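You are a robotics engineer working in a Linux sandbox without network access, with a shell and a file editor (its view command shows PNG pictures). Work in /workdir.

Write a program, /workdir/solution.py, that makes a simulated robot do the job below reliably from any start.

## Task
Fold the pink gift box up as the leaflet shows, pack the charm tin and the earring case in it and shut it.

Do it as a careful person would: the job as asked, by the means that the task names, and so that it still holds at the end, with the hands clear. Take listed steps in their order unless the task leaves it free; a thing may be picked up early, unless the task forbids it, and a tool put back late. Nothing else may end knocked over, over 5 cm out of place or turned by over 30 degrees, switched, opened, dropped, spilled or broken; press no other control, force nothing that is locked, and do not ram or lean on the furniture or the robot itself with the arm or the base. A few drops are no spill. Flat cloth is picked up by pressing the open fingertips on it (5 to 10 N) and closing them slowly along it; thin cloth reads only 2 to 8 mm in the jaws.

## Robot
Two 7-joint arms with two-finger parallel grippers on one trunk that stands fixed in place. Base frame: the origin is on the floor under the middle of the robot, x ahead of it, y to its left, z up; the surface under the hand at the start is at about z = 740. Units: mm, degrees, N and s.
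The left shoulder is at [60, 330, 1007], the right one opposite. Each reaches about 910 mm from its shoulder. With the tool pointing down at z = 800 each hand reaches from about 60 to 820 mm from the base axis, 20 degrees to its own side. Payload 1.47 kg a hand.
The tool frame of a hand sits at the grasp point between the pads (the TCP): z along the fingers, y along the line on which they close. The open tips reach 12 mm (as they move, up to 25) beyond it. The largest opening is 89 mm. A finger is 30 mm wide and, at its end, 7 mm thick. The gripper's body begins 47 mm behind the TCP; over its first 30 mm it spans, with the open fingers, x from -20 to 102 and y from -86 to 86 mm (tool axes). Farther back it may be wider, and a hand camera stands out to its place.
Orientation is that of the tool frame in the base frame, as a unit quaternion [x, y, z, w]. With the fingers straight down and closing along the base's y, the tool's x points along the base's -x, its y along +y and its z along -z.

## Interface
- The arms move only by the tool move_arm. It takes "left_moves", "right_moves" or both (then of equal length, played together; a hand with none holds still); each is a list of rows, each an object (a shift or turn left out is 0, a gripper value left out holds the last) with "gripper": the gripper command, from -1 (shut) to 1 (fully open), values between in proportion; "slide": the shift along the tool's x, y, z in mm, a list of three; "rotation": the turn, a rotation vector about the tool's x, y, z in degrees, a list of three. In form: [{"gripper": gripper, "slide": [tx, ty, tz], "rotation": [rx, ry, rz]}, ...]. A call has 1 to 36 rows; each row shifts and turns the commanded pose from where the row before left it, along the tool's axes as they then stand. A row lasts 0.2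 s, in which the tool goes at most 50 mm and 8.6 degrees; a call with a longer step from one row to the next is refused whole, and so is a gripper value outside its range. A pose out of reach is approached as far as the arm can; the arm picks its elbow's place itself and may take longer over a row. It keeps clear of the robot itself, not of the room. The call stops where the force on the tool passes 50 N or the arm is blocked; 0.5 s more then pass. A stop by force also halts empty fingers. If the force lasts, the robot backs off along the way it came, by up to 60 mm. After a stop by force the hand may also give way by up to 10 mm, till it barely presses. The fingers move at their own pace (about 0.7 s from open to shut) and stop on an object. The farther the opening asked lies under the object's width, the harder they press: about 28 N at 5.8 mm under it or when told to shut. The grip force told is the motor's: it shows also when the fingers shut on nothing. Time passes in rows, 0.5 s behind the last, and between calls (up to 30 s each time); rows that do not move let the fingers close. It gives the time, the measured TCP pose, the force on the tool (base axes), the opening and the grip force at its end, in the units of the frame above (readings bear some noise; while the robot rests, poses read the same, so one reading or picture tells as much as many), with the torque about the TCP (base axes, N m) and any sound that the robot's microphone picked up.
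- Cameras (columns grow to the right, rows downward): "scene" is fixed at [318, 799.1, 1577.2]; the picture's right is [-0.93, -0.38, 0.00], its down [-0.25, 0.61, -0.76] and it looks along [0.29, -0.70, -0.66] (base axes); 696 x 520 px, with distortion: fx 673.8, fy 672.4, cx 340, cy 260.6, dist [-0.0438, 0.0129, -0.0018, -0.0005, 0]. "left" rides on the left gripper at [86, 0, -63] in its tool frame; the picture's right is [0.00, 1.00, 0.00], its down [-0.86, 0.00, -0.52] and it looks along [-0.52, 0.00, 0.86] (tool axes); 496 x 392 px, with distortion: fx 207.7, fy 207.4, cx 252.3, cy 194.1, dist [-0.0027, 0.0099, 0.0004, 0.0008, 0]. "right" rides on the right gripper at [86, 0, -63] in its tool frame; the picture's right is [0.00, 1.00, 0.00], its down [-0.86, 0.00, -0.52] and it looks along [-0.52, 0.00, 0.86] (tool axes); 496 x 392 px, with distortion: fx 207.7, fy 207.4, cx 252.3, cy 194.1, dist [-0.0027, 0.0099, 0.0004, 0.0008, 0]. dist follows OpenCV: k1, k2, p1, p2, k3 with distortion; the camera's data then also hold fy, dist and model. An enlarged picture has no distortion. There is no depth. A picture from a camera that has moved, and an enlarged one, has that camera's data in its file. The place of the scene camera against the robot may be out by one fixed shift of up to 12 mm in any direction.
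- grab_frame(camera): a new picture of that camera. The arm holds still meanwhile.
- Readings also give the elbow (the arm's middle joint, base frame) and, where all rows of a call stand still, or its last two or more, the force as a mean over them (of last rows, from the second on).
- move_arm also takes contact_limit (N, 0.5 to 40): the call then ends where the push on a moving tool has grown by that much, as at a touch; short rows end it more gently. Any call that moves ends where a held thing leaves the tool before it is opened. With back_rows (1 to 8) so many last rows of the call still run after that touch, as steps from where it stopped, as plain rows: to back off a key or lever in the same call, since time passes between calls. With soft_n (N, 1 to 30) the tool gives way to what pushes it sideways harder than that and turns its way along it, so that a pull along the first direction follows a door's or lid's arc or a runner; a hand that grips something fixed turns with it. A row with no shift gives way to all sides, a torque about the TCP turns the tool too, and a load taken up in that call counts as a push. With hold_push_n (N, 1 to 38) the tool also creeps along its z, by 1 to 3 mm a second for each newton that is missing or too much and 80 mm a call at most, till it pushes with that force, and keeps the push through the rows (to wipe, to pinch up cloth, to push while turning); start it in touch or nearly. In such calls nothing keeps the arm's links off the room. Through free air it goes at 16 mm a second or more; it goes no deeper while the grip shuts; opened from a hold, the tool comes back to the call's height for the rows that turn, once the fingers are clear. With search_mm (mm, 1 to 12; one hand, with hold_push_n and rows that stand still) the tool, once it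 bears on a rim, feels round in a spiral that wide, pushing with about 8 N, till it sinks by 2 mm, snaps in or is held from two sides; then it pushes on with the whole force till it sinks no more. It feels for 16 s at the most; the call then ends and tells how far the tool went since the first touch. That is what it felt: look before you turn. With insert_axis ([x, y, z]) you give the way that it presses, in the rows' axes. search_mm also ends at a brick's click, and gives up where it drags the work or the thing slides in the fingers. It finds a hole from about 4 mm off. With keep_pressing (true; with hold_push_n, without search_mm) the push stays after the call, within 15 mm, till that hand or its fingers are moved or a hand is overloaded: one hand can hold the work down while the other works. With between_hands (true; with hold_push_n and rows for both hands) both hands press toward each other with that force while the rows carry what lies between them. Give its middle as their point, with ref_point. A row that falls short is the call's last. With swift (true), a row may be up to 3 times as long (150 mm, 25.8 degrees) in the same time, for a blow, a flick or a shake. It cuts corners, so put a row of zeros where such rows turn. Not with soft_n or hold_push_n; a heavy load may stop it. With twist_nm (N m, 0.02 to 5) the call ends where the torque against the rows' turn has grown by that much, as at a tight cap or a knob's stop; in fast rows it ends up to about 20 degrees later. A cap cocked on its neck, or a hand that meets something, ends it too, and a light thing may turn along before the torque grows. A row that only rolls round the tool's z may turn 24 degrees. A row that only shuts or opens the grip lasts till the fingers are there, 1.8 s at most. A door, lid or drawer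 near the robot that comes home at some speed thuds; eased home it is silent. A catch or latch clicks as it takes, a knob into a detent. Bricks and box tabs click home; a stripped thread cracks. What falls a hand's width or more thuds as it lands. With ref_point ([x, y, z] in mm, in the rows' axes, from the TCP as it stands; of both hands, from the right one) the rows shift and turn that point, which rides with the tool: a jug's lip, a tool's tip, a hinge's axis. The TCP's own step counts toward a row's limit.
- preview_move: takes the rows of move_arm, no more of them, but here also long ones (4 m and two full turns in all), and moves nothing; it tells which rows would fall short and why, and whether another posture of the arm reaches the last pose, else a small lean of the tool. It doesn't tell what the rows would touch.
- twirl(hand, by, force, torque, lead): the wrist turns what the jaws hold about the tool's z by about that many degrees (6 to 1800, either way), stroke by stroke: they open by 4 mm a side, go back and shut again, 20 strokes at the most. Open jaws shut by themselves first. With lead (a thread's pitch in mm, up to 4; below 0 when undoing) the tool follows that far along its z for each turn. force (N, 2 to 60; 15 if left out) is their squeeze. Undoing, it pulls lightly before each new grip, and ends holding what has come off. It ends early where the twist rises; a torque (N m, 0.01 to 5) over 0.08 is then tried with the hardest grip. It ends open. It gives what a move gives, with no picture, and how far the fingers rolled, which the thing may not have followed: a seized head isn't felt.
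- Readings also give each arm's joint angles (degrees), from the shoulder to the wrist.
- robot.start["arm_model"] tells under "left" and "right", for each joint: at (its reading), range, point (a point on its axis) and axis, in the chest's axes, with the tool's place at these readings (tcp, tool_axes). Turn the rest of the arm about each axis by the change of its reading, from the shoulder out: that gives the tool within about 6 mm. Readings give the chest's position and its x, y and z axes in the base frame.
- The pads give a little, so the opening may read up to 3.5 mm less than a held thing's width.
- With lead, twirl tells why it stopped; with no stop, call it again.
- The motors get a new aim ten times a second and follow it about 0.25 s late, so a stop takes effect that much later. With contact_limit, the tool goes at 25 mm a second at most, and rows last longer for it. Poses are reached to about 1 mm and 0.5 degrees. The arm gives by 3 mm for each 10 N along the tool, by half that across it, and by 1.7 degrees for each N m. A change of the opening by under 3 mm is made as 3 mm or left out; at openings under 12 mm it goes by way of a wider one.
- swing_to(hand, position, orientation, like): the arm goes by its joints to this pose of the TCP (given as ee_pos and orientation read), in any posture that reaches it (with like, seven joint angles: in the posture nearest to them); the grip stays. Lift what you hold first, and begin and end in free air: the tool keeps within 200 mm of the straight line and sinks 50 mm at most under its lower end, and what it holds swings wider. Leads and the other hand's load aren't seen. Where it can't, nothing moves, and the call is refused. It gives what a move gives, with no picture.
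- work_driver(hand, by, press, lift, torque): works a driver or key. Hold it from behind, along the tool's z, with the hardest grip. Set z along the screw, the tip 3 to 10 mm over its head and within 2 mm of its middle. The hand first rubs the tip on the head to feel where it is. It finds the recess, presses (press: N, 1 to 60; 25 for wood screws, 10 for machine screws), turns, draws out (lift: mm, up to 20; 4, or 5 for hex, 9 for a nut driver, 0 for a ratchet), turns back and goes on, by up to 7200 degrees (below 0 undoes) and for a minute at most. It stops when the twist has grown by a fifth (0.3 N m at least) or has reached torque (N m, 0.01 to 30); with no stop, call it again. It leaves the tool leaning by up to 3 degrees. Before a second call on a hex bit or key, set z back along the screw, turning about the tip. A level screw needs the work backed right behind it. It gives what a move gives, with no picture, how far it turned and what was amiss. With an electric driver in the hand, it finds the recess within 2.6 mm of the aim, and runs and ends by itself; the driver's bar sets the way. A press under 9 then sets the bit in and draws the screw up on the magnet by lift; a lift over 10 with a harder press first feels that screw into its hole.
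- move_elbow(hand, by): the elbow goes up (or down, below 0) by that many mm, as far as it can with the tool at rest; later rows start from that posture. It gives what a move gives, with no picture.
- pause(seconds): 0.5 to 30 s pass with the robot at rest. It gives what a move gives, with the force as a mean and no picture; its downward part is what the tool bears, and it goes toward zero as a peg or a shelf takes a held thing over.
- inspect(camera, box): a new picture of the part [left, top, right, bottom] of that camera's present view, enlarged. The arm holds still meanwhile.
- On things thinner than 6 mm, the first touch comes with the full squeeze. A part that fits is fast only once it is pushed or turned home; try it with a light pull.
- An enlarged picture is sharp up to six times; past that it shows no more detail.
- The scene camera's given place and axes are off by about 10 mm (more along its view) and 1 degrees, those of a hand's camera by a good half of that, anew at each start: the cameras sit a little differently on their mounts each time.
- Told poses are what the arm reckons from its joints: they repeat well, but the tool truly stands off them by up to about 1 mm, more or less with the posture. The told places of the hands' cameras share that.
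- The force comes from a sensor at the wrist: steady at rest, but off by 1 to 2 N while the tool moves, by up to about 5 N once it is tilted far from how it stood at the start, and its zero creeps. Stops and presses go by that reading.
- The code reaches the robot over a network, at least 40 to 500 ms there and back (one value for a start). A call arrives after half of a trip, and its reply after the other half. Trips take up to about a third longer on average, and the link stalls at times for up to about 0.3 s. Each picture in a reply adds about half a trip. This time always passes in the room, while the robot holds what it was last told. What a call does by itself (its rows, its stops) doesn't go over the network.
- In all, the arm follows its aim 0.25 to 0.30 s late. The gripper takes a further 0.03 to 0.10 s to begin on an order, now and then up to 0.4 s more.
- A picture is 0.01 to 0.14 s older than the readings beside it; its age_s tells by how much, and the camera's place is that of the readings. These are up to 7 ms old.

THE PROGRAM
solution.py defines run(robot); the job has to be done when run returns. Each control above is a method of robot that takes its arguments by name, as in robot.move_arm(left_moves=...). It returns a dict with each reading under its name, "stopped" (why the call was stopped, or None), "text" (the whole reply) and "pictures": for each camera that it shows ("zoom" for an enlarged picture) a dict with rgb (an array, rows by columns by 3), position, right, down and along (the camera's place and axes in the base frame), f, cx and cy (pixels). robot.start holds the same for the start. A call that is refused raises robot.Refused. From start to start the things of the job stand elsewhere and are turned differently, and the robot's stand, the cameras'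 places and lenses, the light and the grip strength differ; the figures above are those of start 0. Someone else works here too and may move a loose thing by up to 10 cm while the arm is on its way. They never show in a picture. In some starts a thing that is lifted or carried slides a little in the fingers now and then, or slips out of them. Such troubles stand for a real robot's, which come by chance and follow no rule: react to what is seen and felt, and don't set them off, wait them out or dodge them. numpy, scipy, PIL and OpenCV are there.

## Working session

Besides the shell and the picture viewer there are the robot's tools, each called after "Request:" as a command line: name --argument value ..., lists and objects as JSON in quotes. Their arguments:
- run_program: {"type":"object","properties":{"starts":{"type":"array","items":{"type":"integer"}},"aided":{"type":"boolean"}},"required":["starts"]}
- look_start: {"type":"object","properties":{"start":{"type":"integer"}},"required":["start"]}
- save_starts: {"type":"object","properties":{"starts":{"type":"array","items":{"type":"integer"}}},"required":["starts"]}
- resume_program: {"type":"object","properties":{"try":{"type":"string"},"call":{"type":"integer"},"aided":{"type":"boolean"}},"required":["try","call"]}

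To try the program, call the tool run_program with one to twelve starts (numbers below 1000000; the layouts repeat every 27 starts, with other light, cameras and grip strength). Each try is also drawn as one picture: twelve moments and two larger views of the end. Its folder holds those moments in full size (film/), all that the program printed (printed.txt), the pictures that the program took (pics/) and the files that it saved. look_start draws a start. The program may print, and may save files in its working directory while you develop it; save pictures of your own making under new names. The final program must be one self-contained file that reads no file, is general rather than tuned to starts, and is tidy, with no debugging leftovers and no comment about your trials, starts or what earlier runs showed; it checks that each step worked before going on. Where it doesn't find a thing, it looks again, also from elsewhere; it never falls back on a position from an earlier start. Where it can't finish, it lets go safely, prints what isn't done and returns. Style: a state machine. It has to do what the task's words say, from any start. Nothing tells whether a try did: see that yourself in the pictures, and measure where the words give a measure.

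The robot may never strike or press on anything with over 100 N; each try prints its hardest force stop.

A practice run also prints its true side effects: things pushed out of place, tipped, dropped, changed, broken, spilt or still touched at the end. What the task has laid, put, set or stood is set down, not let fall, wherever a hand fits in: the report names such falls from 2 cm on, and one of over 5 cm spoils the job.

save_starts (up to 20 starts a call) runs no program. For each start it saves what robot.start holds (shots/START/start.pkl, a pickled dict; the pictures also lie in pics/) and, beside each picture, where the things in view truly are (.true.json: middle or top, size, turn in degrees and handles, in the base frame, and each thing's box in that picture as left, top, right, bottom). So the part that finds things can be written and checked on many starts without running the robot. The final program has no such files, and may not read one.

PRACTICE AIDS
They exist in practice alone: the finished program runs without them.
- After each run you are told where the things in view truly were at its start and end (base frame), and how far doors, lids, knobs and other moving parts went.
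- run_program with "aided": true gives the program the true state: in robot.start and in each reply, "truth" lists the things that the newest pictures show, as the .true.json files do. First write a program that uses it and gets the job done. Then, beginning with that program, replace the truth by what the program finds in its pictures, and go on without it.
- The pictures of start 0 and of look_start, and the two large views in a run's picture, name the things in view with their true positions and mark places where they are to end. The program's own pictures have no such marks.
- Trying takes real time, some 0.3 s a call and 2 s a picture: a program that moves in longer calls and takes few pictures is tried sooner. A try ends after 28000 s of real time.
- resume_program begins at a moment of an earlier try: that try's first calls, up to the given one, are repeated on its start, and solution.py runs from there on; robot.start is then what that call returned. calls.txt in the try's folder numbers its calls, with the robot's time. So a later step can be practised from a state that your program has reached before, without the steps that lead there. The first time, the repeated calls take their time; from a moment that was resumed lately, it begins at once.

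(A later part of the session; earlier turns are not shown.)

Request:
run_program --starts '[0,1,2,3,4,5,6,7,8,9,10,11]' --aided true

```text
start 0: the program ran to its end; ended at 861 s after 319 calls; force stops 0; side effects: none; picture: runs/073_start0/film.png
truly, at the start (base frame, mm): pink gift box middle [689.0, 12.0, 741.0], turned 39.0 degrees; charm tin middle [753.0, 349.0, 748.0], turned 38.0 degrees; pink gift box inside top [687.0, 14.0, 743.0], turned 39.0 degrees; earring case middle [634.0, -217.0, 748.0], turned 26.0 degrees; pink gift box left side middle [606.0, -56.0, 741.0], turned to -0.0 degrees (shut 90.0, open 0.0); pink gift box left back ear middle [548.0, 15.0, 741.0], turned to 0.0 degrees (shut 90.0, open 0.0); pink gift box left front ear middle [665.0, -127.0, 741.0], turned to -0.0 degrees (shut 90.0, open 0.0); pink gift box left lid wing middle [499.0, 92.0, 741.0], turned to 0.0 degrees (shut 90.0, open 0.0)
truly, at the end (base frame, mm): pink gift box middle [499.0, 1.0, 741.0], turned -86.0 degrees; charm tin middle [753.0, 349.0, 748.0], turned 38.0 degrees; pink gift box inside top [500.0, 2.0, 743.0], turned -86.0 degrees; earring case middle [685.0, -305.0, 748.0], turned 26.0 degrees; pink gift box left side middle [492.0, 90.0, 766.0], turned to 72.8 degrees (shut 90.0, open 0.0); pink gift box right side middle [505.0, -87.0, 766.0], turned to 72.6 degrees (shut 90.0, open 0.0); pink gift box right front ear middle [435.0, -65.0, 774.0], turned to 79.8 degrees (shut 90.0, open 0.0); pink gift box left front ear middle [426.0, 58.0, 774.0], turned to 78.8 degrees (shut 90.0, open 0.0); pink gift box left back ear middle [557.0, 68.0, 774.0], turned to 90.9 degrees (shut 90.0, open 0.0); pink gift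 box right back ear middle [566.0, -56.0, 774.0], turned to 90.9 degrees (shut 90.0, open 0.0); pink gift box inner wall middle [417.0, -5.0, 805.0], turned to 69.0 degrees (shut 90.0, open 0.0)
truly, parts that move: pink gift box left side turns from 90 (shut) to 0 (open) degrees: -0 at the start, -0.1 to 135 on the way, 72.8 at the end; pink gift box left back ear turns from 90 (shut) to 0 (open) degrees: 0 at the start, -1.4 to 172 on the way, 90.9 at the end; pink gift box left front ear turns from 90 (shut) to 0 (open) degrees: -0 at the start, -1.4 to 151.4 on the way, 78.8 at the end; pink gift box left lid wing turns from 90 (shut) to 0 (open) degrees: 0 at the start, 0 to 0.2 on the way, 0.2 at the end; pink gift box lid flap turns from 90 (shut) to 0 (open) degrees: 0 at the start, 0 to 0.2 on the way, 0.2 at the end; pink gift box lid turns from 90 (shut) to 0 (open) degrees: -0 at the start, -0.1 to 0.1 on the way, -0.1 at the end; pink gift box right lid wing turns from 90 (shut) to 0 (open) degrees: 0 at the start, 0 to 0.3 on the way, 0.2 at the end; pink gift box back wall turns from 90 (shut) to 0 (open) degrees: -0 at the start, -0.1 to 1.1 on the way, 0 at the end
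log 096
Trouble in locking the front wall: the inner wall is not against the front wall
Trouble in locking the front wall: the inner wall is not against the front wall
Trouble in locking the front wall: the inner wall is not against the front wall
Trouble in locking the front wall: the inner wall is not against the front wall
Not done: locking the front wall; folding the lid's wings; turning the box; folding the flap; raising the back wall; packing the charm tin; packing the earring case; checking the contents; shutting the lid

start 1: the program ran to its end; ended at 782 s after 319 calls; force stops 0; side effects: set tin was dropped, not set down; charm tin was let fall 7 cm into its place; picture: runs/073_start1/film.png
truly, at the start (base frame, mm): pink gift box middle [537.0, -32.0, 741.0], turned -117.0 degrees; charm tin middle [664.0, 202.0, 748.0], turned 140.0 degrees; pink gift box inside top [538.0, -33.0, 743.0], turned -117.0 degrees; earring case middle [655.0, -305.0, 748.0], turned -122.0 degrees; pink gift box right side middle [489.0, -128.0, 741.0], turned to -0.0 degrees (shut 90.0, open 0.0); pink gift box right front ear middle [406.0, -86.0, 741.0], turned to -0.0 degrees (shut 90.0, open 0.0); capsule sign middle [690.0, 610.0, 788.0], turned -90.0 degrees; pink gift box right back ear middle [571.0, -169.0, 741.0], turned to 0.0 degrees (shut 90.0, open 0.0); sign rest middle [690.0, 610.0, 751.0], turned -90.0 degrees; pink gift box front wall middle [454.0, 9.0, 741.0], turned to -0.0 degrees (shut 90.0, open 0.0); pink gift box wall top middle [429.0, 22.0, 741.0], turned to -0.0 degrees (shut 90.0, open 0.0); pink gift box inner wall middle [403.0, 35.0, 741.0], turned to -0.0 degrees (shut 90.0, open 0.0); pink gift box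 back wall middle [619.0, -74.0, 741.0], turned to -0.0 degrees (shut 90.0, open 0.0); pink gift box right lid wing middle [657.0, -200.0, 741.0], turned to 0.0 degrees (shut 90.0, open 0.0); pink gift box lid middle [697.0, -113.0, 741.0], turned to -0.0 degrees (shut 90.0, open 0.0); pink gift box left side middle [585.0, 64.0, 741.0], turned to -0.0 degrees (shut 90.0, open 0.0)
truly, at the end (base frame, mm): pink gift box middle [503.0, -22.0, 741.0], turned 0.0 degrees; charm tin middle [680.0, -23.0, 748.0], turned 45.0 degrees; pink gift box inside top [503.0, -21.0, 743.0], turned 0.0 degrees; earring case middle [654.0, -352.0, 748.0], turned -123.0 degrees; pink gift box lid flap middle [504.0, 182.0, 864.0], turned to 62.9 degrees (shut 90.0, open 0.0); pink gift box left lid wing middle [427.0, 127.0, 824.0], turned to 91.1 degrees (shut 90.0, open 0.0); pink gift box lid middle [503.0, 136.0, 807.0], turned to 3.5 degrees (shut 90.0, open 0.0); pink gift box right lid wing middle [580.0, 127.0, 824.0], turned to 91.0 degrees (shut 90.0, open 0.0); pink gift box wall top middle [503.0, -86.0, 793.0], turned to 89.2 degrees (shut 90.0, open 0.0); pink gift box front wall middle [503.0, -89.0, 767.0], turned to 89.4 degrees (shut 90.0, open 0.0); pink gift box inner wall middle [503.0, -82.0, 767.0], turned to 90.0 degrees (shut 90.0, open 0.0); capsule sign middle [690.0, 610.0, 788.0], turned -90.0 degrees; pink gift box back wall middle [503.0, 66.0, 756.0], turned to 33.4 degrees (shut 90.0, open 0.0); pink gift box left back ear middle [450.0, 41.0, 767.0], turned to 90.4 degrees (shut 90.0, open 0.0)
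truly, parts that move: pink gift box right side turns from 90 (shut) to 0 (open) degrees: -0 at the start, -0 to 135.3 on the way, 89.2 at the end; pink gift box right front ear turns from 90 (shut) to 0 (open) degrees: -0 at the start, -1.8 to 158.1 on the way, 89.6 at the end; pink gift box right back ear turns from 90 (shut) to 0 (open) degrees: 0 at the start, -1.8 to 172 on the way, 91.5 at the end; pink gift box front wall turns from 90 (shut) to 0 (open) degrees: -0 at the start, -0 to 90.5 on the way, 89.4 at the end; pink gift box wall top turns from 90 (shut) to 0 (open) degrees: -0 at the start, -0 to 91.2 on the way, 89.2 at the end; pink gift box inner wall turns from 90 (shut) to 0 (open) degrees: -0 at the start, -0 to 110.6 on the way, 90 at the end; pink gift box back wall turns from 90 (shut) to 0 (open) degrees: -0 at the start, -0.6 to 86.3 on the way, 33.4 at the end; pink gift box right lid wing turns from 90 (shut) to 0 (open) degrees: 0 at the start, 0 to 172 on the way, 91 at the end
log 098
Trouble in packing the charm tin: the charm tin is not in the fingers
Trouble in packing the charm tin: the charm tin is not where it was seen
Trouble in packing the charm tin: the charm tin is not where it was seen
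Trouble in packing the charm tin: the charm tin is not where it was seen
Not done: packing the charm tin; packing the earring case; checking the contents; shutting the lid

start 2: the program ran to its end; ended at 1235 s after 643 calls; force stops 0; side effects: set case was dropped, not set down; set tin was dropped, not set down; charm tin was let fall 6 cm into its place; earring case was let fall 5 cm into its place; picture: runs/073_start2/film.png
truly, at the start (base frame, mm): pink gift box middle [580.0, -91.0, 741.0], turned -76.0 degrees; charm tin middle [467.0, 352.0, 748.0], turned 115.0 degrees; pink gift box inside top [582.0, -91.0, 743.0], turned -76.0 degrees; earring case middle [590.0, -328.0, 748.0], turned -106.0 degrees; pink gift box right front ear middle [517.0, -218.0, 741.0], turned to -0.0 degrees (shut 90.0, open 0.0); pink gift box inner wall middle [435.0, -129.0, 741.0], turned to -0.0 degrees (shut 90.0, open 0.0); pink gift box wall top middle [463.0, -122.0, 741.0], turned to -0.0 degrees (shut 90.0, open 0.0); pink gift box front wall middle [491.0, -114.0, 741.0], turned to -0.0 degrees (shut 90.0, open 0.0); pink gift box right side middle [607.0, -195.0, 741.0], turned to -0.0 degrees (shut 90.0, open 0.0); pink gift box left front ear middle [464.0, -11.0, 741.0], turned to -0.0 degrees (shut 90.0, open 0.0); pink gift box left side middle [553.0, 12.0, 741.0], turned to -0.0 degrees (shut 90.0, open 0.0); pink gift box right back ear middle [696.0, -172.0, 741.0], turned to 0.0 degrees (shut 90.0, open 0.0); pink gift box back wall middle [669.0, -68.0, 741.0], turned to -0.0 degrees (shut 90.0, open 0.0); pink gift box left back ear middle [642.0, 35.0, 741.0], turned to 0.0 degrees (shut 90.0, open 0.0); pink gift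 box right lid wing middle [780.0, -139.0, 741.0], turned to 0.0 degrees (shut 90.0, open 0.0); pink gift box lid middle [754.0, -47.0, 741.0], turned to -0.0 degrees (shut 90.0, open 0.0)
truly, at the end (base frame, mm): pink gift box middle [504.0, -21.0, 741.0], turned 0.0 degrees; charm tin middle [540.0, -19.0, 751.0], turned 104.0 degrees; pink gift box inside top [504.0, -19.0, 743.0], turned 0.0 degrees; earring case middle [474.0, -136.0, 748.0], turned 90.0 degrees; pink gift box lid flap middle [504.0, 190.0, 857.0], turned to 61.6 degrees (shut 90.0, open 0.0); pink gift box left lid wing middle [427.0, 132.0, 820.0], turned to 90.7 degrees (shut 90.0, open 0.0); pink gift box lid middle [504.0, 140.0, 802.0], turned to 1.2 degrees (shut 90.0, open 0.0); pink gift box right lid wing middle [581.0, 133.0, 820.0], turned to 90.4 degrees (shut 90.0, open 0.0); pink gift box wall top middle [504.0, -85.0, 793.0], turned to 89.8 degrees (shut 90.0, open 0.0); pink gift box front wall middle [504.0, -88.0, 767.0], turned to 89.4 degrees (shut 90.0, open 0.0); pink gift box inner wall middle [504.0, -81.0, 767.0], turned to 89.4 degrees (shut 90.0, open 0.0); pink gift box right front ear middle [557.0, -84.0, 767.0], turned to 89.6 degrees (shut 90.0, open 0.0); pink gift box back wall middle [504.0, 67.0, 755.0], turned to 32.1 degrees (shut 90.0, open 0.0); pink gift box left back ear middle [451.0, 42.0, 767.0], turned to 90.3 degrees (shut 90.0, open 0.0)
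truly, parts that move: pink gift box right front ear turns from 90 (shut) to 0 (open) degrees: -0 at the start, -0.5 to 152.9 on the way, 89.6 at the end; pink gift box inner wall turns from 90 (shut) to 0 (open) degrees: -0 at the start, -0 to 111.1 on the way, 89.4 at the end; pink gift box wall top turns from 90 (shut) to 0 (open) degrees: -0 at the start, -0 to 91.9 on the way, 89.8 at the end; pink gift box front wall turns from 90 (shut) to 0 (open) degrees: -0 at the start, -0 to 90.5 on the way, 89.4 at the end; pink gift box right side turns from 90 (shut) to 0 (open) degrees: -0 at the start, -0 to 134.4 on the way, 89.2 at the end; pink gift box left front ear turns from 90 (shut) to 0 (open) degrees: -0 at the start, -2.1 to 152.4 on the way, 89.6 at the end; pink gift box left side turns from 90 (shut) to 0 (open) degrees: -0 at the start, -0.1 to 135.5 on the way, 89.2 at the end; pink gift box right back ear turns from 90 (shut) to 0 (open) degrees: 0 at the start, -0.5 to 172 on the way, 89.5 at the end
log 094
Trouble in packing the charm tin: the charm tin is not in the fingers
Trouble in packing the earring case: the earring case is not in the fingers
Trouble in packing the earring case: the earring case is not where it was seen
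Trouble in packing the earring case: the earring case is not where it was seen
Trouble in packing the earring case: the earring case is not where it was seen
Not done: packing the earring case; checking the contents; shutting the lid

start 3: the program ran to its end; ended at 669 s after 295 calls; force stops 0; side effects: set tin was dropped, not set down; charm tin was let fall 4 cm into its place; picture: runs/073_start3/film.png
truly, at the start (base frame, mm): pink gift box middle [506.0, 16.0, 741.0], turned -86.0 degrees; charm tin middle [467.0, 224.0, 748.0], turned 131.0 degrees; pink gift box inside top [507.0, 16.0, 743.0], turned -86.0 degrees; earring case middle [488.0, -201.0, 748.0], turned -133.0 degrees; pink gift box right front ear middle [422.0, -98.0, 741.0], turned to -0.0 degrees (shut 90.0, open 0.0); pink gift box right side middle [514.0, -91.0, 741.0], turned to -0.0 degrees (shut 90.0, open 0.0); pink gift box left side middle [497.0, 123.0, 741.0], turned to -0.0 degrees (shut 90.0, open 0.0); pink gift box left front ear middle [405.0, 116.0, 741.0], turned to -0.0 degrees (shut 90.0, open 0.0); pink gift box left back ear middle [589.0, 130.0, 741.0], turned to 0.0 degrees (shut 90.0, open 0.0); pink gift box right back ear middle [605.0, -83.0, 741.0], turned to 0.0 degrees (shut 90.0, open 0.0); pink gift box front wall middle [414.0, 9.0, 741.0], turned to -0.0 degrees (shut 90.0, open 0.0); pink gift box wall top middle [385.0, 7.0, 741.0], turned to -0.0 degrees (shut 90.0, open 0.0); pink gift box inner wall middle [356.0, 4.0, 741.0], turned to -0.0 degrees (shut 90.0, open 0.0); pink gift box left lid wing middle [680.0, 126.0, 741.0], turned to 0.0 degrees (shut 90.0, open 0.0); pink gift box back wall middle [598.0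, 23.0, 741.0], turned to -0.0 degrees (shut 90.0, open 0.0); pink gift box right lid wing middle [695.0, -65.0, 741.0], turned to 0.0 degrees (shut 90.0, open 0.0)
truly, at the end (base frame, mm): pink gift box middle [502.0, -22.0, 741.0], turned 0.0 degrees; charm tin middle [594.0, -17.0, 765.0], turned 89.0 degrees; pink gift box inside top [502.0, -20.0, 743.0], turned 0.0 degrees; earring case middle [551.0, -322.0, 748.0], turned -133.0 degrees; pink gift box lid flap middle [503.0, 189.0, 858.0], turned to 60.4 degrees (shut 90.0, open 0.0); pink gift box left lid wing middle [426.0, 131.0, 821.0], turned to 90.2 degrees (shut 90.0, open 0.0); pink gift box lid middle [503.0, 139.0, 803.0], turned to 0.0 degrees (shut 90.0, open 0.0); pink gift box right lid wing middle [580.0, 131.0, 821.0], turned to 90.7 degrees (shut 90.0, open 0.0); pink gift box back wall middle [503.0, 66.0, 756.0], turned to 33.4 degrees (shut 90.0, open 0.0); pink gift box left back ear middle [449.0, 41.0, 767.0], turned to 90.2 degrees (shut 90.0, open 0.0); pink gift box right back ear middle [556.0, 41.0, 767.0], turned to 90.0 degrees (shut 90.0, open 0.0); pink gift box left side middle [420.0, -22.0, 767.0], turned to 89.2 degrees (shut 90.0, open 0.0); pink gift box right side middle [584.0, -22.0, 767.0], turned to 89.2 degrees (shut 90.0, open 0.0); pink gift box wall top middle [502.0, -86.0, 793.0], turned to 89.8 degrees (shut 90.0, open 0.0); pink gift box inner wall middle [502.0, -82.0, 767.0], turned to 89.4 degrees (shut 90.0, open 0.0); pink gift box front wall middle [502.0, -89.0, 767.0], turned to 89.4 degrees (shut 90.0, open 0.0)
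truly, parts that move: pink gift box right front ear turns from 90 (shut) to 0 (open) degrees: -0 at the start, -1.4 to 150 on the way, 89.6 at the end; pink gift box right side turns from 90 (shut) to 0 (open) degrees: -0 at the start, -0 to 135 on the way, 89.2 at the end; pink gift box left side turns from 90 (shut) to 0 (open) degrees: -0 at the start, -0 to 135.1 on the way, 89.2 at the end; pink gift box left front ear turns from 90 (shut) to 0 (open) degrees: -0 at the start, -1.5 to 152.6 on the way, 89.6 at the end; pink gift box left back ear turns from 90 (shut) to 0 (open) degrees: 0 at the start, -1.5 to 172 on the way, 90.2 at the end; pink gift box right back ear turns from 90 (shut) to 0 (open) degrees: 0 at the start, -1.4 to 172 on the way, 90 at the end; pink gift box front wall turns from 90 (shut) to 0 (open) degrees: -0 at the start, -0 to 90.5 on the way, 89.4 at the end; pink gift box wall top turns from 90 (shut) to 0 (open) degrees: -0 at the start, -0 to 92 on the way, 89.8 at the end
log 090
Trouble in packing the charm tin: the charm tin is not in the fingers
Trouble in packing the charm tin: the charm tin is not to be seen
EXC KeyError(Item(name='charm tin', length=50, width=50, faces=((<function purple at 0x7f8340693420>, 7), (<function gold at 0x7f83406934c0>, 10))))

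start 4: the program ran to its end; ended at 792 s after 348 calls; force stops 0; side effects: set case was dropped, not set down; set tin was dropped, not set down; charm tin was let fall 6 cm into its place; earring case was let fall 6 cm into its place; picture: runs/073_start4/film.png
truly, at the start (base frame, mm): pink gift box middle [585.0, -58.0, 741.0], turned -126.0 degrees; charm tin middle [488.0, 204.0, 748.0], turned 125.0 degrees; pink gift box inside top [586.0, -59.0, 743.0], turned -126.0 degrees; earring case middle [591.0, -318.0, 748.0], turned -138.0 degrees; pink gift box right back ear middle [596.0, -199.0, 741.0], turned to 0.0 degrees (shut 90.0, open 0.0); pink gift box right side middle [522.0, -145.0, 741.0], turned to -0.0 degrees (shut 90.0, open 0.0); pink gift box right lid wing middle [675.0, -243.0, 741.0], turned to 0.0 degrees (shut 90.0, open 0.0); pink gift box back wall middle [660.0, -113.0, 741.0], turned to -0.0 degrees (shut 90.0, open 0.0); pink gift box right front ear middle [447.0, -90.0, 741.0], turned to -0.0 degrees (shut 90.0, open 0.0); pink gift box lid middle [730.0, -164.0, 741.0], turned to -0.0 degrees (shut 90.0, open 0.0); pink gift box inner wall middle [464.0, 30.0, 741.0], turned to -0.0 degrees (shut 90.0, open 0.0); pink gift box wall top middle [487.0, 14.0, 741.0], turned to -0.0 degrees (shut 90.0, open 0.0); pink gift box left front ear middle [574.0, 83.0, 741.0], turned to -0.0 degrees (shut 90.0, open 0.0); pink gift box lid flap middle [796.0, -213.0, 741.0], turned to 0.0 degrees (shut 90.0, open 0.0); pink gift box front wall middle [511.0, -4.0, 741.0], turned to -0.0 degrees (shut 90.0, open 0.0); pink gift box left back ear middle [722.0, -26.0, 741.0], turned to 0.0 degrees (shut 90.0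, open 0.0)
truly, at the end (base frame, mm): pink gift box middle [504.0, -22.0, 741.0], turned 0.0 degrees; charm tin middle [541.0, -21.0, 751.0], turned 63.0 degrees; pink gift box inside top [504.0, -20.0, 743.0], turned 0.0 degrees; earring case middle [474.0, -39.0, 751.0], turned 90.0 degrees; pink gift box lid flap middle [505.0, 188.0, 858.0], turned to 61.0 degrees (shut 90.0, open 0.0); pink gift box left lid wing middle [428.0, 132.0, 820.0], turned to 90.6 degrees (shut 90.0, open 0.0); pink gift box lid middle [505.0, 140.0, 802.0], turned to 3.5 degrees (shut 90.0, open 0.0); pink gift box right lid wing middle [581.0, 131.0, 820.0], turned to 90.4 degrees (shut 90.0, open 0.0); pink gift box back wall middle [504.0, 67.0, 755.0], turned to 30.8 degrees (shut 90.0, open 0.0); pink gift box left back ear middle [452.0, 42.0, 767.0], turned to 90.1 degrees (shut 90.0, open 0.0); pink gift box right back ear middle [557.0, 41.0, 766.0], turned to 89.8 degrees (shut 90.0, open 0.0); pink gift box left side middle [423.0, -21.0, 767.0], turned to 91.0 degrees (shut 90.0, open 0.0); pink gift box right side middle [585.0, -22.0, 767.0], turned to 91.0 degrees (shut 90.0, open 0.0); pink gift box wall top middle [503.0, -85.0, 792.0], turned to 91.8 degrees (shut 90.0, open 0.0); pink gift box inner wall middle [503.0, -81.0, 767.0], turned to 87.4 degrees (shut 90.0, open 0.0); pink gift box front wall middle [503.0, -89.0, 767.0], turned to 89.5 degrees (shut 90.0, open 0.0)
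truly, parts that move: pink gift box right back ear turns from 90 (shut) to 0 (open) degrees: 0 at the start, -3.6 to 172 on the way, 89.8 at the end; pink gift box right side turns from 90 (shut) to 0 (open) degrees: -0 at the start, -0 to 136.4 on the way, 91 at the end; pink gift box right lid wing turns from 90 (shut) to 0 (open) degrees: 0 at the start, 0 to 172 on the way, 90.4 at the end; pink gift box back wall turns from 90 (shut) to 0 (open) degrees: -0 at the start, -0.6 to 85 on the way, 30.8 at the end; pink gift box right front ear turns from 90 (shut) to 0 (open) degrees: -0 at the start, -3.6 to 150.2 on the way, 89.6 at the end; pink gift box lid turns from 90 (shut) to 0 (open) degrees: -0 at the start, -0.1 to 13.7 on the way, 3.5 at the end; pink gift box inner wall turns from 90 (shut) to 0 (open) degrees: -0 at the start, -0 to 110 on the way, 87.4 at the end; pink gift box wall top turns from 90 (shut) to 0 (open) degrees: -0 at the start, -0 to 93.9 on the way, 91.8 at the end
log 093
Trouble in packing the charm tin: the charm tin is not in the fingers
Trouble in packing the earring case: the earring case is not in the fingers
Trouble in packing the earring case: the earring case is not to be seen
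EXC KeyError(Item(name='earring case', length=70, width=46, faces=((<function teal at 0x7f65cfb7b560>, 12),)))

start 5: the program ran to its end; ended at 1227 s after 629 calls; force stops 0; side effects: set case was dropped, not set down; set tin was dropped, not set down; charm tin was let fall 6 cm into its place; earring case was let fall 5 cm into its place; picture: runs/073_start5/film.png
truly, at the start (base frame, mm): pink gift box middle [500.0, -112.0, 741.0], turned -72.0 degrees; charm tin middle [533.0, 123.0, 748.0], turned -159.0 degrees; pink gift box inside top [502.0, -112.0, 743.0], turned -72.0 degrees; earring case middle [409.0, -348.0, 748.0], turned 99.0 degrees; pink gift box left side middle [467.0, -10.0, 741.0], turned to -0.0 degrees (shut 90.0, open 0.0); pink gift box left back ear middle [555.0, 18.0, 741.0], turned to 0.0 degrees (shut 90.0, open 0.0); pink gift box left front ear middle [379.0, -38.0, 741.0], turned to -0.0 degrees (shut 90.0, open 0.0); pink gift box right front ear middle [444.0, -242.0, 741.0], turned to -0.0 degrees (shut 90.0, open 0.0); pink gift box left lid wing middle [644.0, 35.0, 741.0], turned to 0.0 degrees (shut 90.0, open 0.0); pink gift box right side middle [533.0, -214.0, 741.0], turned to -0.0 degrees (shut 90.0, open 0.0); pink gift box back wall middle [588.0, -84.0, 741.0], turned to -0.0 degrees (shut 90.0, open 0.0); pink gift box front wall middle [412.0, -140.0, 741.0], turned to -0.0 degrees (shut 90.0, open 0.0); pink gift box wall top middle [385.0, -149.0, 741.0], turned to -0.0 degrees (shut 90.0, open 0.0); pink gift box inner wall middle [357.0, -158.0, 741.0], turned to -0.0 degrees (shut 90.0, open 0.0); pink gift box lid middle [671.0, -57.0, 741.0], turned to -0.0 degrees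 (shut 90.0, open 0.0); pink gift box right back ear middle [620.0, -186.0, 741.0], turned to 0.0 degrees (shut 90.0, open 0.0)
truly, at the end (base frame, mm): pink gift box middle [504.0, -24.0, 741.0], turned 0.0 degrees; charm tin middle [540.0, -24.0, 751.0], turned -168.0 degrees; pink gift box inside top [504.0, -22.0, 743.0], turned 0.0 degrees; earring case middle [476.0, -115.0, 763.0], turned -84.0 degrees; pink gift box lid flap middle [503.0, 185.0, 859.0], turned to 61.4 degrees (shut 90.0, open 0.0); pink gift box left lid wing middle [427.0, 128.0, 821.0], turned to 91.0 degrees (shut 90.0, open 0.0); pink gift box lid middle [503.0, 137.0, 803.0], turned to 1.7 degrees (shut 90.0, open 0.0); pink gift box right lid wing middle [580.0, 129.0, 821.0], turned to 90.6 degrees (shut 90.0, open 0.0); pink gift box wall top middle [504.0, -88.0, 793.0], turned to 89.8 degrees (shut 90.0, open 0.0); pink gift box front wall middle [504.0, -91.0, 767.0], turned to 89.4 degrees (shut 90.0, open 0.0); pink gift box inner wall middle [504.0, -84.0, 767.0], turned to 89.4 degrees (shut 90.0, open 0.0); pink gift box right front ear middle [557.0, -87.0, 767.0], turned to 89.6 degrees (shut 90.0, open 0.0); pink gift box back wall middle [504.0, 64.0, 755.0], turned to 32.4 degrees (shut 90.0, open 0.0); pink gift box left back ear middle [450.0, 39.0, 767.0], turned to 90.5 degrees (shut 90.0, open 0.0); pink gift box left side middle [422.0, -24.0, 767.0], turned to 89.2 degrees (shut 90.0, open 0.0)
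truly, parts that move: pink gift box left side turns from 90 (shut) to 0 (open) degrees: -0 at the start, -0.1 to 134.3 on the way, 89.2 at the end; pink gift box left back ear turns from 90 (shut) to 0 (open) degrees: 0 at the start, -0.2 to 172 on the way, 90.5 at the end; pink gift box left front ear turns from 90 (shut) to 0 (open) degrees: -0 at the start, -0.2 to 153.2 on the way, 89.6 at the end; pink gift box right front ear turns from 90 (shut) to 0 (open) degrees: -0 at the start, -2.7 to 153 on the way, 89.6 at the end; pink gift box left lid wing turns from 90 (shut) to 0 (open) degrees: 0 at the start, 0 to 172 on the way, 91 at the end; pink gift box right side turns from 90 (shut) to 0 (open) degrees: -0 at the start, -0.1 to 135.8 on the way, 89.2 at the end; pink gift box back wall turns from 90 (shut) to 0 (open) degrees: -0 at the start, -0.5 to 87.3 on the way, 32.4 at the end; pink gift box front wall turns from 90 (shut) to 0 (open) degrees: -0 at the start, -0 to 90.5 on the way, 89.4 at the end
log 095
Trouble in packing the charm tin: the charm tin is not in the fingers
Trouble in packing the earring case: the earring case is not in the fingers
Trouble in packing the earring case: the earring case is not where it was seen
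Trouble in packing the earring case: the earring case is not where it was seen
Trouble in packing the earring case: the earring case is not where it was seen
Not done: packing the earring case; checking the contents; shutting the lid

start 6: the program ran to its end; ended at 775 s after 320 calls; force stops 0; side effects: set tin was dropped, not set down; charm tin was let fall 5 cm into its place; picture: runs/073_start6/film.png
truly, at the start (base frame, mm): pink gift box middle [555.0, 91.0, 741.0], turned -121.0 degrees; charm tin middle [622.0, 329.0, 748.0], turned 15.0 degrees; pink gift box inside top [557.0, 90.0, 743.0], turned -121.0 degrees; earring case middle [485.0, -234.0, 748.0], turned -120.0 degrees; pink gift box left front ear middle [531.0, 230.0, 741.0], turned to -0.0 degrees (shut 90.0, open 0.0); pink gift box inner wall middle [427.0, 168.0, 741.0], turned to -0.0 degrees (shut 90.0, open 0.0); pink gift box wall top middle [451.0, 153.0, 741.0], turned to -0.0 degrees (shut 90.0, open 0.0); pink gift box front wall middle [476.0, 138.0, 741.0], turned to -0.0 degrees (shut 90.0, open 0.0); pink gift box left side middle [610.0, 183.0, 741.0], turned to -0.0 degrees (shut 90.0, open 0.0); pink gift box right front ear middle [421.0, 47.0, 741.0], turned to -0.0 degrees (shut 90.0, open 0.0); pink gift box right side middle [500.0, -1.0, 741.0], turned to -0.0 degrees (shut 90.0, open 0.0); pink gift box right back ear middle [579.0, -48.0, 741.0], turned to 0.0 degrees (shut 90.0, open 0.0); pink gift box left back ear middle [689.0, 136.0, 741.0], turned to 0.0 degrees (shut 90.0, open 0.0); pink gift box right lid wing middle [663.0, -85.0, 741.0], turned to 0.0 degrees (shut 90.0, open 0.0); pink gift box back wall middle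 [634.0, 44.0, 741.0], turned to -0.0 degrees (shut 90.0, open 0.0)
truly, at the end (base frame, mm): pink gift box middle [504.0, -22.0, 741.0], turned 0.0 degrees; charm tin middle [675.0, -18.0, 748.0], turned 172.0 degrees; pink gift box inside top [504.0, -20.0, 743.0], turned 0.0 degrees; earring case middle [506.0, -336.0, 748.0], turned -120.0 degrees; pink gift box lid flap middle [502.0, 185.0, 861.0], turned to 61.8 degrees (shut 90.0, open 0.0); pink gift box left lid wing middle [426.0, 129.0, 822.0], turned to 91.4 degrees (shut 90.0, open 0.0); pink gift box lid middle [503.0, 138.0, 805.0], turned to 1.5 degrees (shut 90.0, open 0.0); pink gift box right lid wing middle [579.0, 130.0, 822.0], turned to 91.2 degrees (shut 90.0, open 0.0); pink gift box wall top middle [504.0, -85.0, 793.0], turned to 89.4 degrees (shut 90.0, open 0.0); pink gift box front wall middle [504.0, -89.0, 767.0], turned to 89.4 degrees (shut 90.0, open 0.0); pink gift box inner wall middle [504.0, -82.0, 767.0], turned to 89.8 degrees (shut 90.0, open 0.0); pink gift box back wall middle [503.0, 66.0, 756.0], turned to 33.5 degrees (shut 90.0, open 0.0); pink gift box left back ear middle [450.0, 41.0, 767.0], turned to 90.6 degrees (shut 90.0, open 0.0); pink gift box left side middle [422.0, -23.0, 767.0], turned to 89.2 degrees (shut 90.0, open 0.0)
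truly, parts that move: pink gift box left front ear turns from 90 (shut) to 0 (open) degrees: -0 at the start, -2.1 to 154.3 on the way, 89.6 at the end; pink gift box inner wall turns from 90 (shut) to 0 (open) degrees: -0 at the start, -0 to 110.9 on the way, 89.8 at the end; pink gift box wall top turns from 90 (shut) to 0 (open) degrees: -0 at the start, -0 to 91.2 on the way, 89.4 at the end; pink gift box front wall turns from 90 (shut) to 0 (open) degrees: -0 at the start, -0 to 90.5 on the way, 89.4 at the end; pink gift box left side turns from 90 (shut) to 0 (open) degrees: -0 at the start, -0 to 135.4 on the way, 89.2 at the end; pink gift box right front ear turns from 90 (shut) to 0 (open) degrees: -0 at the start, -2 to 151.6 on the way, 89.6 at the end; pink gift box right side turns from 90 (shut) to 0 (open) degrees: -0 at the start, -0 to 135.4 on the way, 89.2 at the end; pink gift box right back ear turns from 90 (shut) to 0 (open) degrees: 0 at the start, -2 to 172 on the way, 90.8 at the end
log 097
Trouble in packing the charm tin: the charm tin is not in the fingers
Trouble in packing the charm tin: the charm tin is not where it was seen
Trouble in packing the charm tin: the charm tin is not where it was seen
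Trouble in packing the charm tin: the charm tin is not where it was seen
Not done: packing the charm tin; packing the earring case; checking the contents; shutting the lid

start 7: the program ran to its end; ended at 742 s after 320 calls; force stops 0; side effects: charm tin was let fall 4 cm into its place; picture: runs/073_start7/film.png
truly, at the start (base frame, mm): pink gift box middle [647.0, -49.0, 741.0], turned 37.0 degrees; charm tin middle [617.0, 275.0, 748.0], turned -156.0 degrees; pink gift box inside top [646.0, -48.0, 743.0], turned 37.0 degrees; earring case middle [487.0, -289.0, 748.0], turned 48.0 degrees; pink gift box lid flap middle [490.0, 160.0, 741.0], turned to 0.0 degrees (shut 90.0, open 0.0); pink gift box left lid wing middle [461.0, 39.0, 741.0], turned to 0.0 degrees (shut 90.0, open 0.0); pink gift box lid middle [539.0, 94.0, 741.0], turned to -0.0 degrees (shut 90.0, open 0.0); pink gift box left side middle [561.0, -114.0, 741.0], turned to -0.0 degrees (shut 90.0, open 0.0); pink gift box left back ear middle [506.0, -40.0, 741.0], turned to 0.0 degrees (shut 90.0, open 0.0); pink gift box right lid wing middle [614.0, 154.0, 741.0], turned to 0.0 degrees (shut 90.0, open 0.0); pink gift box left front ear middle [617.0, -188.0, 741.0], turned to -0.0 degrees (shut 90.0, open 0.0); pink gift box back wall middle [592.0, 24.0, 741.0], turned to -0.0 degrees (shut 90.0, open 0.0); pink gift box right back ear middle [678.0, 88.0, 741.0], turned to 0.0 degrees (shut 90.0, open 0.0); pink gift box front wall middle [703.0, -123.0, 741.0], turned to -0.0 degrees (shut 90.0, open 0.0); pink gift box wall top middle [720.0, -146.0, 741.0], turned to -0.0 degrees (shut 90.0, open 0.0); pink gift box inner wall middle [737.0, -169.0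, 741.0], turned to -0.0 degrees (shut 90.0, open 0.0)
truly, at the end (base frame, mm): pink gift box middle [506.0, -22.0, 741.0], turned 0.0 degrees; charm tin middle [571.0, -18.0, 768.0], turned -88.0 degrees; pink gift box inside top [506.0, -21.0, 743.0], turned 0.0 degrees; earring case middle [507.0, -350.0, 748.0], turned 48.0 degrees; pink gift box lid flap middle [505.0, 183.0, 863.0], turned to 61.8 degrees (shut 90.0, open 0.0); pink gift box left lid wing middle [428.0, 128.0, 822.0], turned to 90.5 degrees (shut 90.0, open 0.0); pink gift box lid middle [505.0, 137.0, 805.0], turned to 4.2 degrees (shut 90.0, open 0.0); pink gift box right lid wing middle [582.0, 128.0, 822.0], turned to 90.5 degrees (shut 90.0, open 0.0); pink gift box back wall middle [505.0, 66.0, 755.0], turned to 32.2 degrees (shut 90.0, open 0.0); pink gift box left back ear middle [452.0, 41.0, 767.0], turned to 89.2 degrees (shut 90.0, open 0.0); pink gift box right back ear middle [559.0, 41.0, 767.0], turned to 89.6 degrees (shut 90.0, open 0.0); pink gift box left side middle [424.0, -23.0, 767.0], turned to 89.2 degrees (shut 90.0, open 0.0); pink gift box right side middle [587.0, -22.0, 767.0], turned to 89.2 degrees (shut 90.0, open 0.0); pink gift box wall top middle [506.0, -86.0, 793.0], turned to 88.9 degrees (shut 90.0, open 0.0); pink gift box inner wall middle [506.0, -82.0, 767.0], turned to 90.3 degrees (shut 90.0, open 0.0); pink gift box front wall middle [506.0, -89.0, 767.0], turned to 89.4 degrees (shut 90.0, open 0.0)
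truly, parts that move: pink gift box lid flap turns from 90 (shut) to 0 (open) degrees: 0 at the start, 0 to 121.9 on the way, 61.8 at the end; pink gift box left lid wing turns from 90 (shut) to 0 (open) degrees: 0 at the start, 0 to 172 on the way, 90.5 at the end; pink gift box lid turns from 90 (shut) to 0 (open) degrees: -0 at the start, -0.1 to 13.9 on the way, 4.2 at the end; pink gift box left side turns from 90 (shut) to 0 (open) degrees: -0 at the start, -0.1 to 133.8 on the way, 89.2 at the end; pink gift box left back ear turns from 90 (shut) to 0 (open) degrees: 0 at the start, -0.1 to 172 on the way, 89.2 at the end; pink gift box right lid wing turns from 90 (shut) to 0 (open) degrees: 0 at the start, 0 to 172 on the way, 90.5 at the end; pink gift box left front ear turns from 90 (shut) to 0 (open) degrees: -0 at the start, -0 to 153 on the way, 89.6 at the end; pink gift box back wall turns from 90 (shut) to 0 (open) degrees: -0 at the start, -0.6 to 84.9 on the way, 32.2 at the end
log 089
Trouble in packing the charm tin: the charm tin is not in the fingers
Trouble in packing the charm tin: the charm tin is not to be seen
EXC KeyError(Item(name='charm tin', length=50, width=50, faces=((<function purple at 0x7fa21b187420>, 7), (<function gold at 0x7fa21b1874c0>, 10))))

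start 8: the program ran to its end; ended at 742 s after 324 calls; force stops 0; side effects: none; picture: runs/073_start8/film.png
truly, at the start (base frame, mm): pink gift box middle [541.0, 51.0, 741.0], turned -48.0 degrees; charm tin middle [441.0, 264.0, 748.0], turned 12.0 degrees; pink gift box inside top [543.0, 52.0, 743.0], turned -48.0 degrees; earring case middle [473.0, -269.0, 748.0], turned 0.0 degrees; pink gift box inner wall middle [429.0, -48.0, 741.0], turned to -0.0 degrees (shut 90.0, open 0.0); pink gift box wall top middle [451.0, -30.0, 741.0], turned to -0.0 degrees (shut 90.0, open 0.0); pink gift box right front ear middle [543.0, -91.0, 741.0], turned to -0.0 degrees (shut 90.0, open 0.0); pink gift box front wall middle [472.0, -10.0, 741.0], turned to -0.0 degrees (shut 90.0, open 0.0); pink gift box right side middle [612.0, -29.0, 741.0], turned to -0.0 degrees (shut 90.0, open 0.0); pink gift box left side middle [470.0, 131.0, 741.0], turned to -0.0 degrees (shut 90.0, open 0.0); pink gift box left front ear middle [401.0, 69.0, 741.0], turned to -0.0 degrees (shut 90.0, open 0.0); pink gift box left back ear middle [539.0, 192.0, 741.0], turned to 0.0 degrees (shut 90.0, open 0.0); pink gift box left lid wing middle [614.0, 244.0, 741.0], turned to 0.0 degrees (shut 90.0, open 0.0); pink gift box right back ear middle [681.0, 32.0, 741.0], turned to 0.0 degrees (shut 90.0, open 0.0); pink gift box back wall middle [610.0, 112.0, 741.0], turned to -0.0 degrees (shut 90.0, open 0.0); pink gift box lid middle [675.0, 170.0, 741.0], turned to -0.0 degrees (shut 90.0, open 0.0)
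truly, at the end (base frame, mm): pink gift box inside top [504.0, -24.0, 743.0], turned 0.0 degrees; pink gift box wall top middle [504.0, -89.0, 793.0], turned to 89.3 degrees (shut 90.0, open 0.0); pink gift box front wall middle [504.0, -92.0, 767.0], turned to 89.4 degrees (shut 90.0, open 0.0); pink gift box inner wall middle [504.0, -85.0, 767.0], turned to 89.9 degrees (shut 90.0, open 0.0); pink gift box lid flap middle [504.0, -80.0, 772.0], turned to 87.2 degrees (shut 90.0, open 0.0); pink gift box back wall middle [504.0, 42.0, 767.0], turned to 87.5 degrees (shut 90.0, open 0.0); pink gift box lid middle [504.0, -18.0, 793.0], turned to 92.4 degrees (shut 90.0, open 0.0); pink gift box left side middle [422.0, -26.0, 767.0], turned to 89.3 degrees (shut 90.0, open 0.0)
truly, parts that move: pink gift box inner wall turns from 90 (shut) to 0 (open) degrees: -0 at the start, -0 to 110.9 on the way, 89.9 at the end; pink gift box wall top turns from 90 (shut) to 0 (open) degrees: -0 at the start, -0 to 91.4 on the way, 89.3 at the end; pink gift box right front ear turns from 90 (shut) to 0 (open) degrees: -0 at the start, -2.5 to 153 on the way, 89.6 at the end; pink gift box front wall turns from 90 (shut) to 0 (open) degrees: -0 at the start, -0 to 90.5 on the way, 89.4 at the end; pink gift box right side turns from 90 (shut) to 0 (open) degrees: -0 at the start, -0 to 135.7 on the way, 89.3 at the end; pink gift box left side turns from 90 (shut) to 0 (open) degrees: -0 at the start, -0 to 135.3 on the way, 89.3 at the end; pink gift box left front ear turns from 90 (shut) to 0 (open) degrees: -0 at the start, -1.8 to 152.1 on the way, 89.6 at the end; pink gift box left back ear turns from 90 (shut) to 0 (open) degrees: 0 at the start, -1.8 to 172 on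 the way, 89.5 at the end
log 100
Trouble in packing the earring case: a pose is out of reach

start 9: the program ran to its end; ended at 1030 s after 449 calls; force stops 0; side effects: set tin was dropped, not set down; set case was dropped, not set down; charm tin was let fall 6 cm into its place; earring case was let fall 6 cm into its place; picture: runs/073_start9/film.png
truly, at the start (base frame, mm): pink gift box middle [551.0, 3.0, 741.0], turned 29.0 degrees; charm tin middle [619.0, 283.0, 748.0], turned -97.0 degrees; pink gift box inside top [550.0, 4.0, 743.0], turned 29.0 degrees; earring case middle [666.0, -266.0, 748.0], turned 0.0 degrees; pink gift box lid flap middle [424.0, 231.0, 741.0], turned to 0.0 degrees (shut 90.0, open 0.0); pink gift box lid middle [464.0, 159.0, 741.0], turned to -0.0 degrees (shut 90.0, open 0.0); pink gift box left lid wing middle [379.0, 115.0, 741.0], turned to 0.0 degrees (shut 90.0, open 0.0); pink gift box right lid wing middle [547.0, 209.0, 741.0], turned to 0.0 degrees (shut 90.0, open 0.0); pink gift box back wall middle [506.0, 83.0, 741.0], turned to -0.0 degrees (shut 90.0, open 0.0); pink gift box left back ear middle [413.0, 31.0, 741.0], turned to 0.0 degrees (shut 90.0, open 0.0); pink gift box right back ear middle [600.0, 135.0, 741.0], turned to 0.0 degrees (shut 90.0, open 0.0); pink gift box left side middle [458.0, -49.0, 741.0], turned to -0.0 degrees (shut 90.0, open 0.0); pink gift box right side middle [645.0, 55.0, 741.0], turned to -0.0 degrees (shut 90.0, open 0.0)
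truly, at the end (base frame, mm): pink gift box inside top [508.0, -23.0, 743.0], turned 0.0 degrees; pink gift box wall top middle [508.0, -88.0, 792.0], turned to 91.2 degrees (shut 90.0, open 0.0); pink gift box front wall middle [508.0, -92.0, 767.0], turned to 89.4 degrees (shut 90.0, open 0.0); pink gift box inner wall middle [508.0, -84.0, 767.0], turned to 88.0 degrees (shut 90.0, open 0.0); pink gift box lid flap middle [508.0, -80.0, 770.0], turned to 86.5 degrees (shut 90.0, open 0.0); pink gift box back wall middle [508.0, 43.0, 767.0], turned to 87.6 degrees (shut 90.0, open 0.0); pink gift box lid middle [508.0, -18.0, 792.0], turned to 93.3 degrees (shut 90.0, open 0.0); pink gift box left side middle [426.0, -25.0, 767.0], turned to 89.4 degrees (shut 90.0, open 0.0)
truly, parts that move: pink gift box lid flap turns from 90 (shut) to 0 (open) degrees: 0 at the start, 0 to 122.2 on the way, 86.5 at the end; pink gift box lid turns from 90 (shut) to 0 (open) degrees: -0 at the start, -0.1 to 93.3 on the way, 93.3 at the end; pink gift box left lid wing turns from 90 (shut) to 0 (open) degrees: 0 at the start, 0 to 172 on the way, 90.6 at the end; pink gift box right lid wing turns from 90 (shut) to 0 (open) degrees: 0 at the start, 0 to 172 on the way, 90.1 at the end; pink gift box back wall turns from 90 (shut) to 0 (open) degrees: -0 at the start, -0.6 to 90.5 on the way, 87.6 at the end; pink gift box left back ear turns from 90 (shut) to 0 (open) degrees: 0 at the start, -0.1 to 172 on the way, 89.4 at the end; pink gift box right back ear turns from 90 (shut) to 0 (open) degrees: 0 at the start, -2.1 to 172 on the way, 89.4 at the end; pink gift box left side turns from 90 (shut) to 0 (open) degrees: -0 at the start, -0 to 134 on the way, 89.4 at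 the end
log 092
Trouble in folding the ears: a right ear is not folded in
Trouble in packing the charm tin: the charm tin is not in the fingers
Trouble in packing the charm tin: the charm tin is not in the fingers
Trouble in packing the earring case: the earring case is not in the fingers
Trouble in packing the earring case: the earring case is not in the fingers

start 10: the program ran to its end; ended at 699 s after 340 calls; force stops 0; side effects: set case was dropped, not set down; earring case was let fall 7 cm into its place; picture: runs/073_start10/film.png
truly, at the start (base frame, mm): pink gift box middle [503.0, 11.0, 741.0], turned -97.0 degrees; charm tin middle [488.0, 207.0, 748.0], turned 98.0 degrees; pink gift box inside top [505.0, 11.0, 743.0], turned -97.0 degrees; earring case middle [537.0, -240.0, 748.0], turned 128.0 degrees; pink gift box left front ear middle [425.0, 129.0, 741.0], turned to -0.0 degrees (shut 90.0, open 0.0); pink gift box left side middle [517.0, 117.0, 741.0], turned to -0.0 degrees (shut 90.0, open 0.0); pink gift box wall top middle [383.0, 27.0, 741.0], turned to -0.0 degrees (shut 90.0, open 0.0); pink gift box front wall middle [411.0, 23.0, 741.0], turned to -0.0 degrees (shut 90.0, open 0.0); pink gift box inner wall middle [355.0, 30.0, 741.0], turned to -0.0 degrees (shut 90.0, open 0.0); pink gift box right front ear middle [398.0, -83.0, 741.0], turned to -0.0 degrees (shut 90.0, open 0.0); pink gift box right side middle [489.0, -95.0, 741.0], turned to -0.0 degrees (shut 90.0, open 0.0); pink gift box left back ear middle [608.0, 105.0, 741.0], turned to 0.0 degrees (shut 90.0, open 0.0); pink gift box right back ear middle [580.0, -107.0, 741.0], turned to 0.0 degrees (shut 90.0, open 0.0);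 pink gift box back wall middle [595.0, -1.0, 741.0], turned to -0.0 degrees (shut 90.0, open 0.0); pink gift box left lid wing middle [696.0, 83.0, 741.0], turned to 0.0 degrees (shut 90.0, open 0.0); pink gift box right lid wing middle [671.0, -108.0, 741.0], turned to 0.0 degrees (shut 90.0, open 0.0)
truly, at the end (base frame, mm): pink gift box middle [505.0, -24.0, 741.0], turned 0.0 degrees; charm tin middle [547.0, -21.0, 751.0], turned 126.0 degrees; pink gift box inside top [505.0, -22.0, 743.0], turned 0.0 degrees; earring case middle [476.0, -134.0, 748.0], turned -89.0 degrees; pink gift box lid flap middle [505.0, 183.0, 862.0], turned to 60.4 degrees (shut 90.0, open 0.0); pink gift box left lid wing middle [428.0, 127.0, 822.0], turned to 89.7 degrees (shut 90.0, open 0.0); pink gift box lid middle [505.0, 136.0, 805.0], turned to 4.3 degrees (shut 90.0, open 0.0); pink gift box right lid wing middle [582.0, 127.0, 822.0], turned to 89.9 degrees (shut 90.0, open 0.0); pink gift box back wall middle [505.0, 65.0, 755.0], turned to 31.8 degrees (shut 90.0, open 0.0); pink gift box left back ear middle [452.0, 40.0, 767.0], turned to 89.6 degrees (shut 90.0, open 0.0); pink gift box right back ear middle [558.0, 40.0, 767.0], turned to 90.0 degrees (shut 90.0, open 0.0); pink gift box left side middle [423.0, -24.0, 767.0], turned to 89.2 degrees (shut 90.0, open 0.0); pink gift box right side middle [587.0, -23.0, 767.0], turned to 89.2 degrees (shut 90.0, open 0.0); pink gift box wall top middle [505.0, -87.0, 793.0], turned to 89.1 degrees (shut 90.0, open 0.0); pink gift box inner wall middle [505.0, -83.0, 767.0], turned to 90.1 degrees (shut 90.0, open 0.0); pink gift box front wall middle [505.0, -90.0, 767.0], turned to 89.4 degrees (shut 90.0, open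 0.0)
truly, parts that move: pink gift box left front ear turns from 90 (shut) to 0 (open) degrees: -0 at the start, -1.1 to 152.5 on the way, 89.6 at the end; pink gift box left side turns from 90 (shut) to 0 (open) degrees: -0 at the start, -0 to 134.8 on the way, 89.2 at the end; pink gift box wall top turns from 90 (shut) to 0 (open) degrees: -0 at the start, -0 to 90.9 on the way, 89.1 at the end; pink gift box front wall turns from 90 (shut) to 0 (open) degrees: -0 at the start, -0 to 90.5 on the way, 89.4 at the end; pink gift box inner wall turns from 90 (shut) to 0 (open) degrees: -0 at the start, -0 to 111 on the way, 90.1 at the end; pink gift box right front ear turns from 90 (shut) to 0 (open) degrees: -0 at the start, -1.7 to 155.5 on the way, 89.6 at the end; pink gift box right side turns from 90 (shut) to 0 (open) degrees: -0 at the start, -0 to 135.2 on the way, 89.2 at the end; pink gift box left back ear turns from 90 (shut) to 0 (open) degrees: 0 at the start, -1 to 172 on the way, 89.6 at the end
log 099
Trouble in packing the charm tin: the charm tin is not in the fingers
Trouble in packing the earring case: the earring case is not in the fingers
Trouble in packing the earring case: the earring case is not to be seen
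EXC KeyError(Item(name='earring case', length=70, width=46, faces=((<function teal at 0x7febccd7b560>, 12),)))

start 11: the program ran to its end; ended at 800 s after 319 calls; force stops 0; side effects: none; picture: runs/073_start11/film.png
truly, at the start (base frame, mm): pink gift box middle [554.0, 40.0, 741.0], turned -73.0 degrees; charm tin middle [560.0, 310.0, 748.0], turned 20.0 degrees; pink gift box inside top [556.0, 41.0, 743.0], turned -73.0 degrees; earring case middle [579.0, -214.0, 748.0], turned -45.0 degrees; pink gift box left side middle [523.0, 143.0, 741.0], turned to -0.0 degrees (shut 90.0, open 0.0); pink gift box left front ear middle [434.0, 115.0, 741.0], turned to -0.0 degrees (shut 90.0, open 0.0); pink gift box left back ear middle [611.0, 169.0, 741.0], turned to 0.0 degrees (shut 90.0, open 0.0); pink gift box right front ear middle [497.0, -89.0, 741.0], turned to -0.0 degrees (shut 90.0, open 0.0); pink gift box inner wall middle [411.0, -4.0, 741.0], turned to -0.0 degrees (shut 90.0, open 0.0); pink gift box wall top middle [439.0, 5.0, 741.0], turned to -0.0 degrees (shut 90.0, open 0.0); pink gift box front wall middle [466.0, 13.0, 741.0], turned to -0.0 degrees (shut 90.0, open 0.0); pink gift box right side middle [586.0, -62.0, 741.0], turned to -0.0 degrees (shut 90.0, open 0.0); pink gift box left lid wing middle [700.0, 186.0, 741.0], turned to 0.0 degrees (shut 90.0, open 0.0); pink gift box back wall middle [643.0, 67.0, 741.0], turned to -0.0 degrees (shut 90.0, open 0.0); pink gift box right back ear middle [674.0, -35.0, 741.0], turned to 0.0 degrees (shut 90.0, open 0.0); pink gift box lid middle [726.0, 93.0, 741.0], turned to -0.0 degrees (shut 90.0, open 0.0)
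truly, at the end (base frame, mm): pink gift box inside top [505.0, -22.0, 743.0], turned 0.0 degrees; pink gift box wall top middle [505.0, -87.0, 792.0], turned to 91.0 degrees (shut 90.0, open 0.0); pink gift box front wall middle [505.0, -90.0, 767.0], turned to 89.4 degrees (shut 90.0, open 0.0); pink gift box inner wall middle [505.0, -83.0, 767.0], turned to 88.2 degrees (shut 90.0, open 0.0); pink gift box lid flap middle [505.0, -78.0, 769.0], turned to 86.2 degrees (shut 90.0, open 0.0); pink gift box back wall middle [505.0, 44.0, 767.0], turned to 87.6 degrees (shut 90.0, open 0.0); pink gift box lid middle [505.0, -16.0, 791.0], turned to 93.5 degrees (shut 90.0, open 0.0); pink gift box left side middle [423.0, -24.0, 767.0], turned to 89.4 degrees (shut 90.0, open 0.0)
truly, parts that move: pink gift box left side turns from 90 (shut) to 0 (open) degrees: -0 at the start, -0 to 135.2 on the way, 89.4 at the end; pink gift box left front ear turns from 90 (shut) to 0 (open) degrees: -0 at the start, -1.7 to 153.6 on the way, 89.6 at the end; pink gift box left back ear turns from 90 (shut) to 0 (open) degrees: 0 at the start, -1.7 to 172 on the way, 89.5 at the end; pink gift box right front ear turns from 90 (shut) to 0 (open) degrees: -0 at the start, -1.7 to 152.6 on the way, 89.6 at the end; pink gift box inner wall turns from 90 (shut) to 0 (open) degrees: -0 at the start, -0 to 109.8 on the way, 88.2 at the end; pink gift box wall top turns from 90 (shut) to 0 (open) degrees: -0 at the start, -0 to 97.7 on the way, 91 at the end; pink gift box front wall turns from 90 (shut) to 0 (open) degrees: -0 at the start, -0 to 90.5 on the way, 89.4 at the end; pink gift box right side turns from 90 (shut) to 0 (open) degrees: -0 at the start, -0.1 to 135.2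 on the way, 89.4 at the end
log 091
Trouble in making room: a finger came down on the earring case
```

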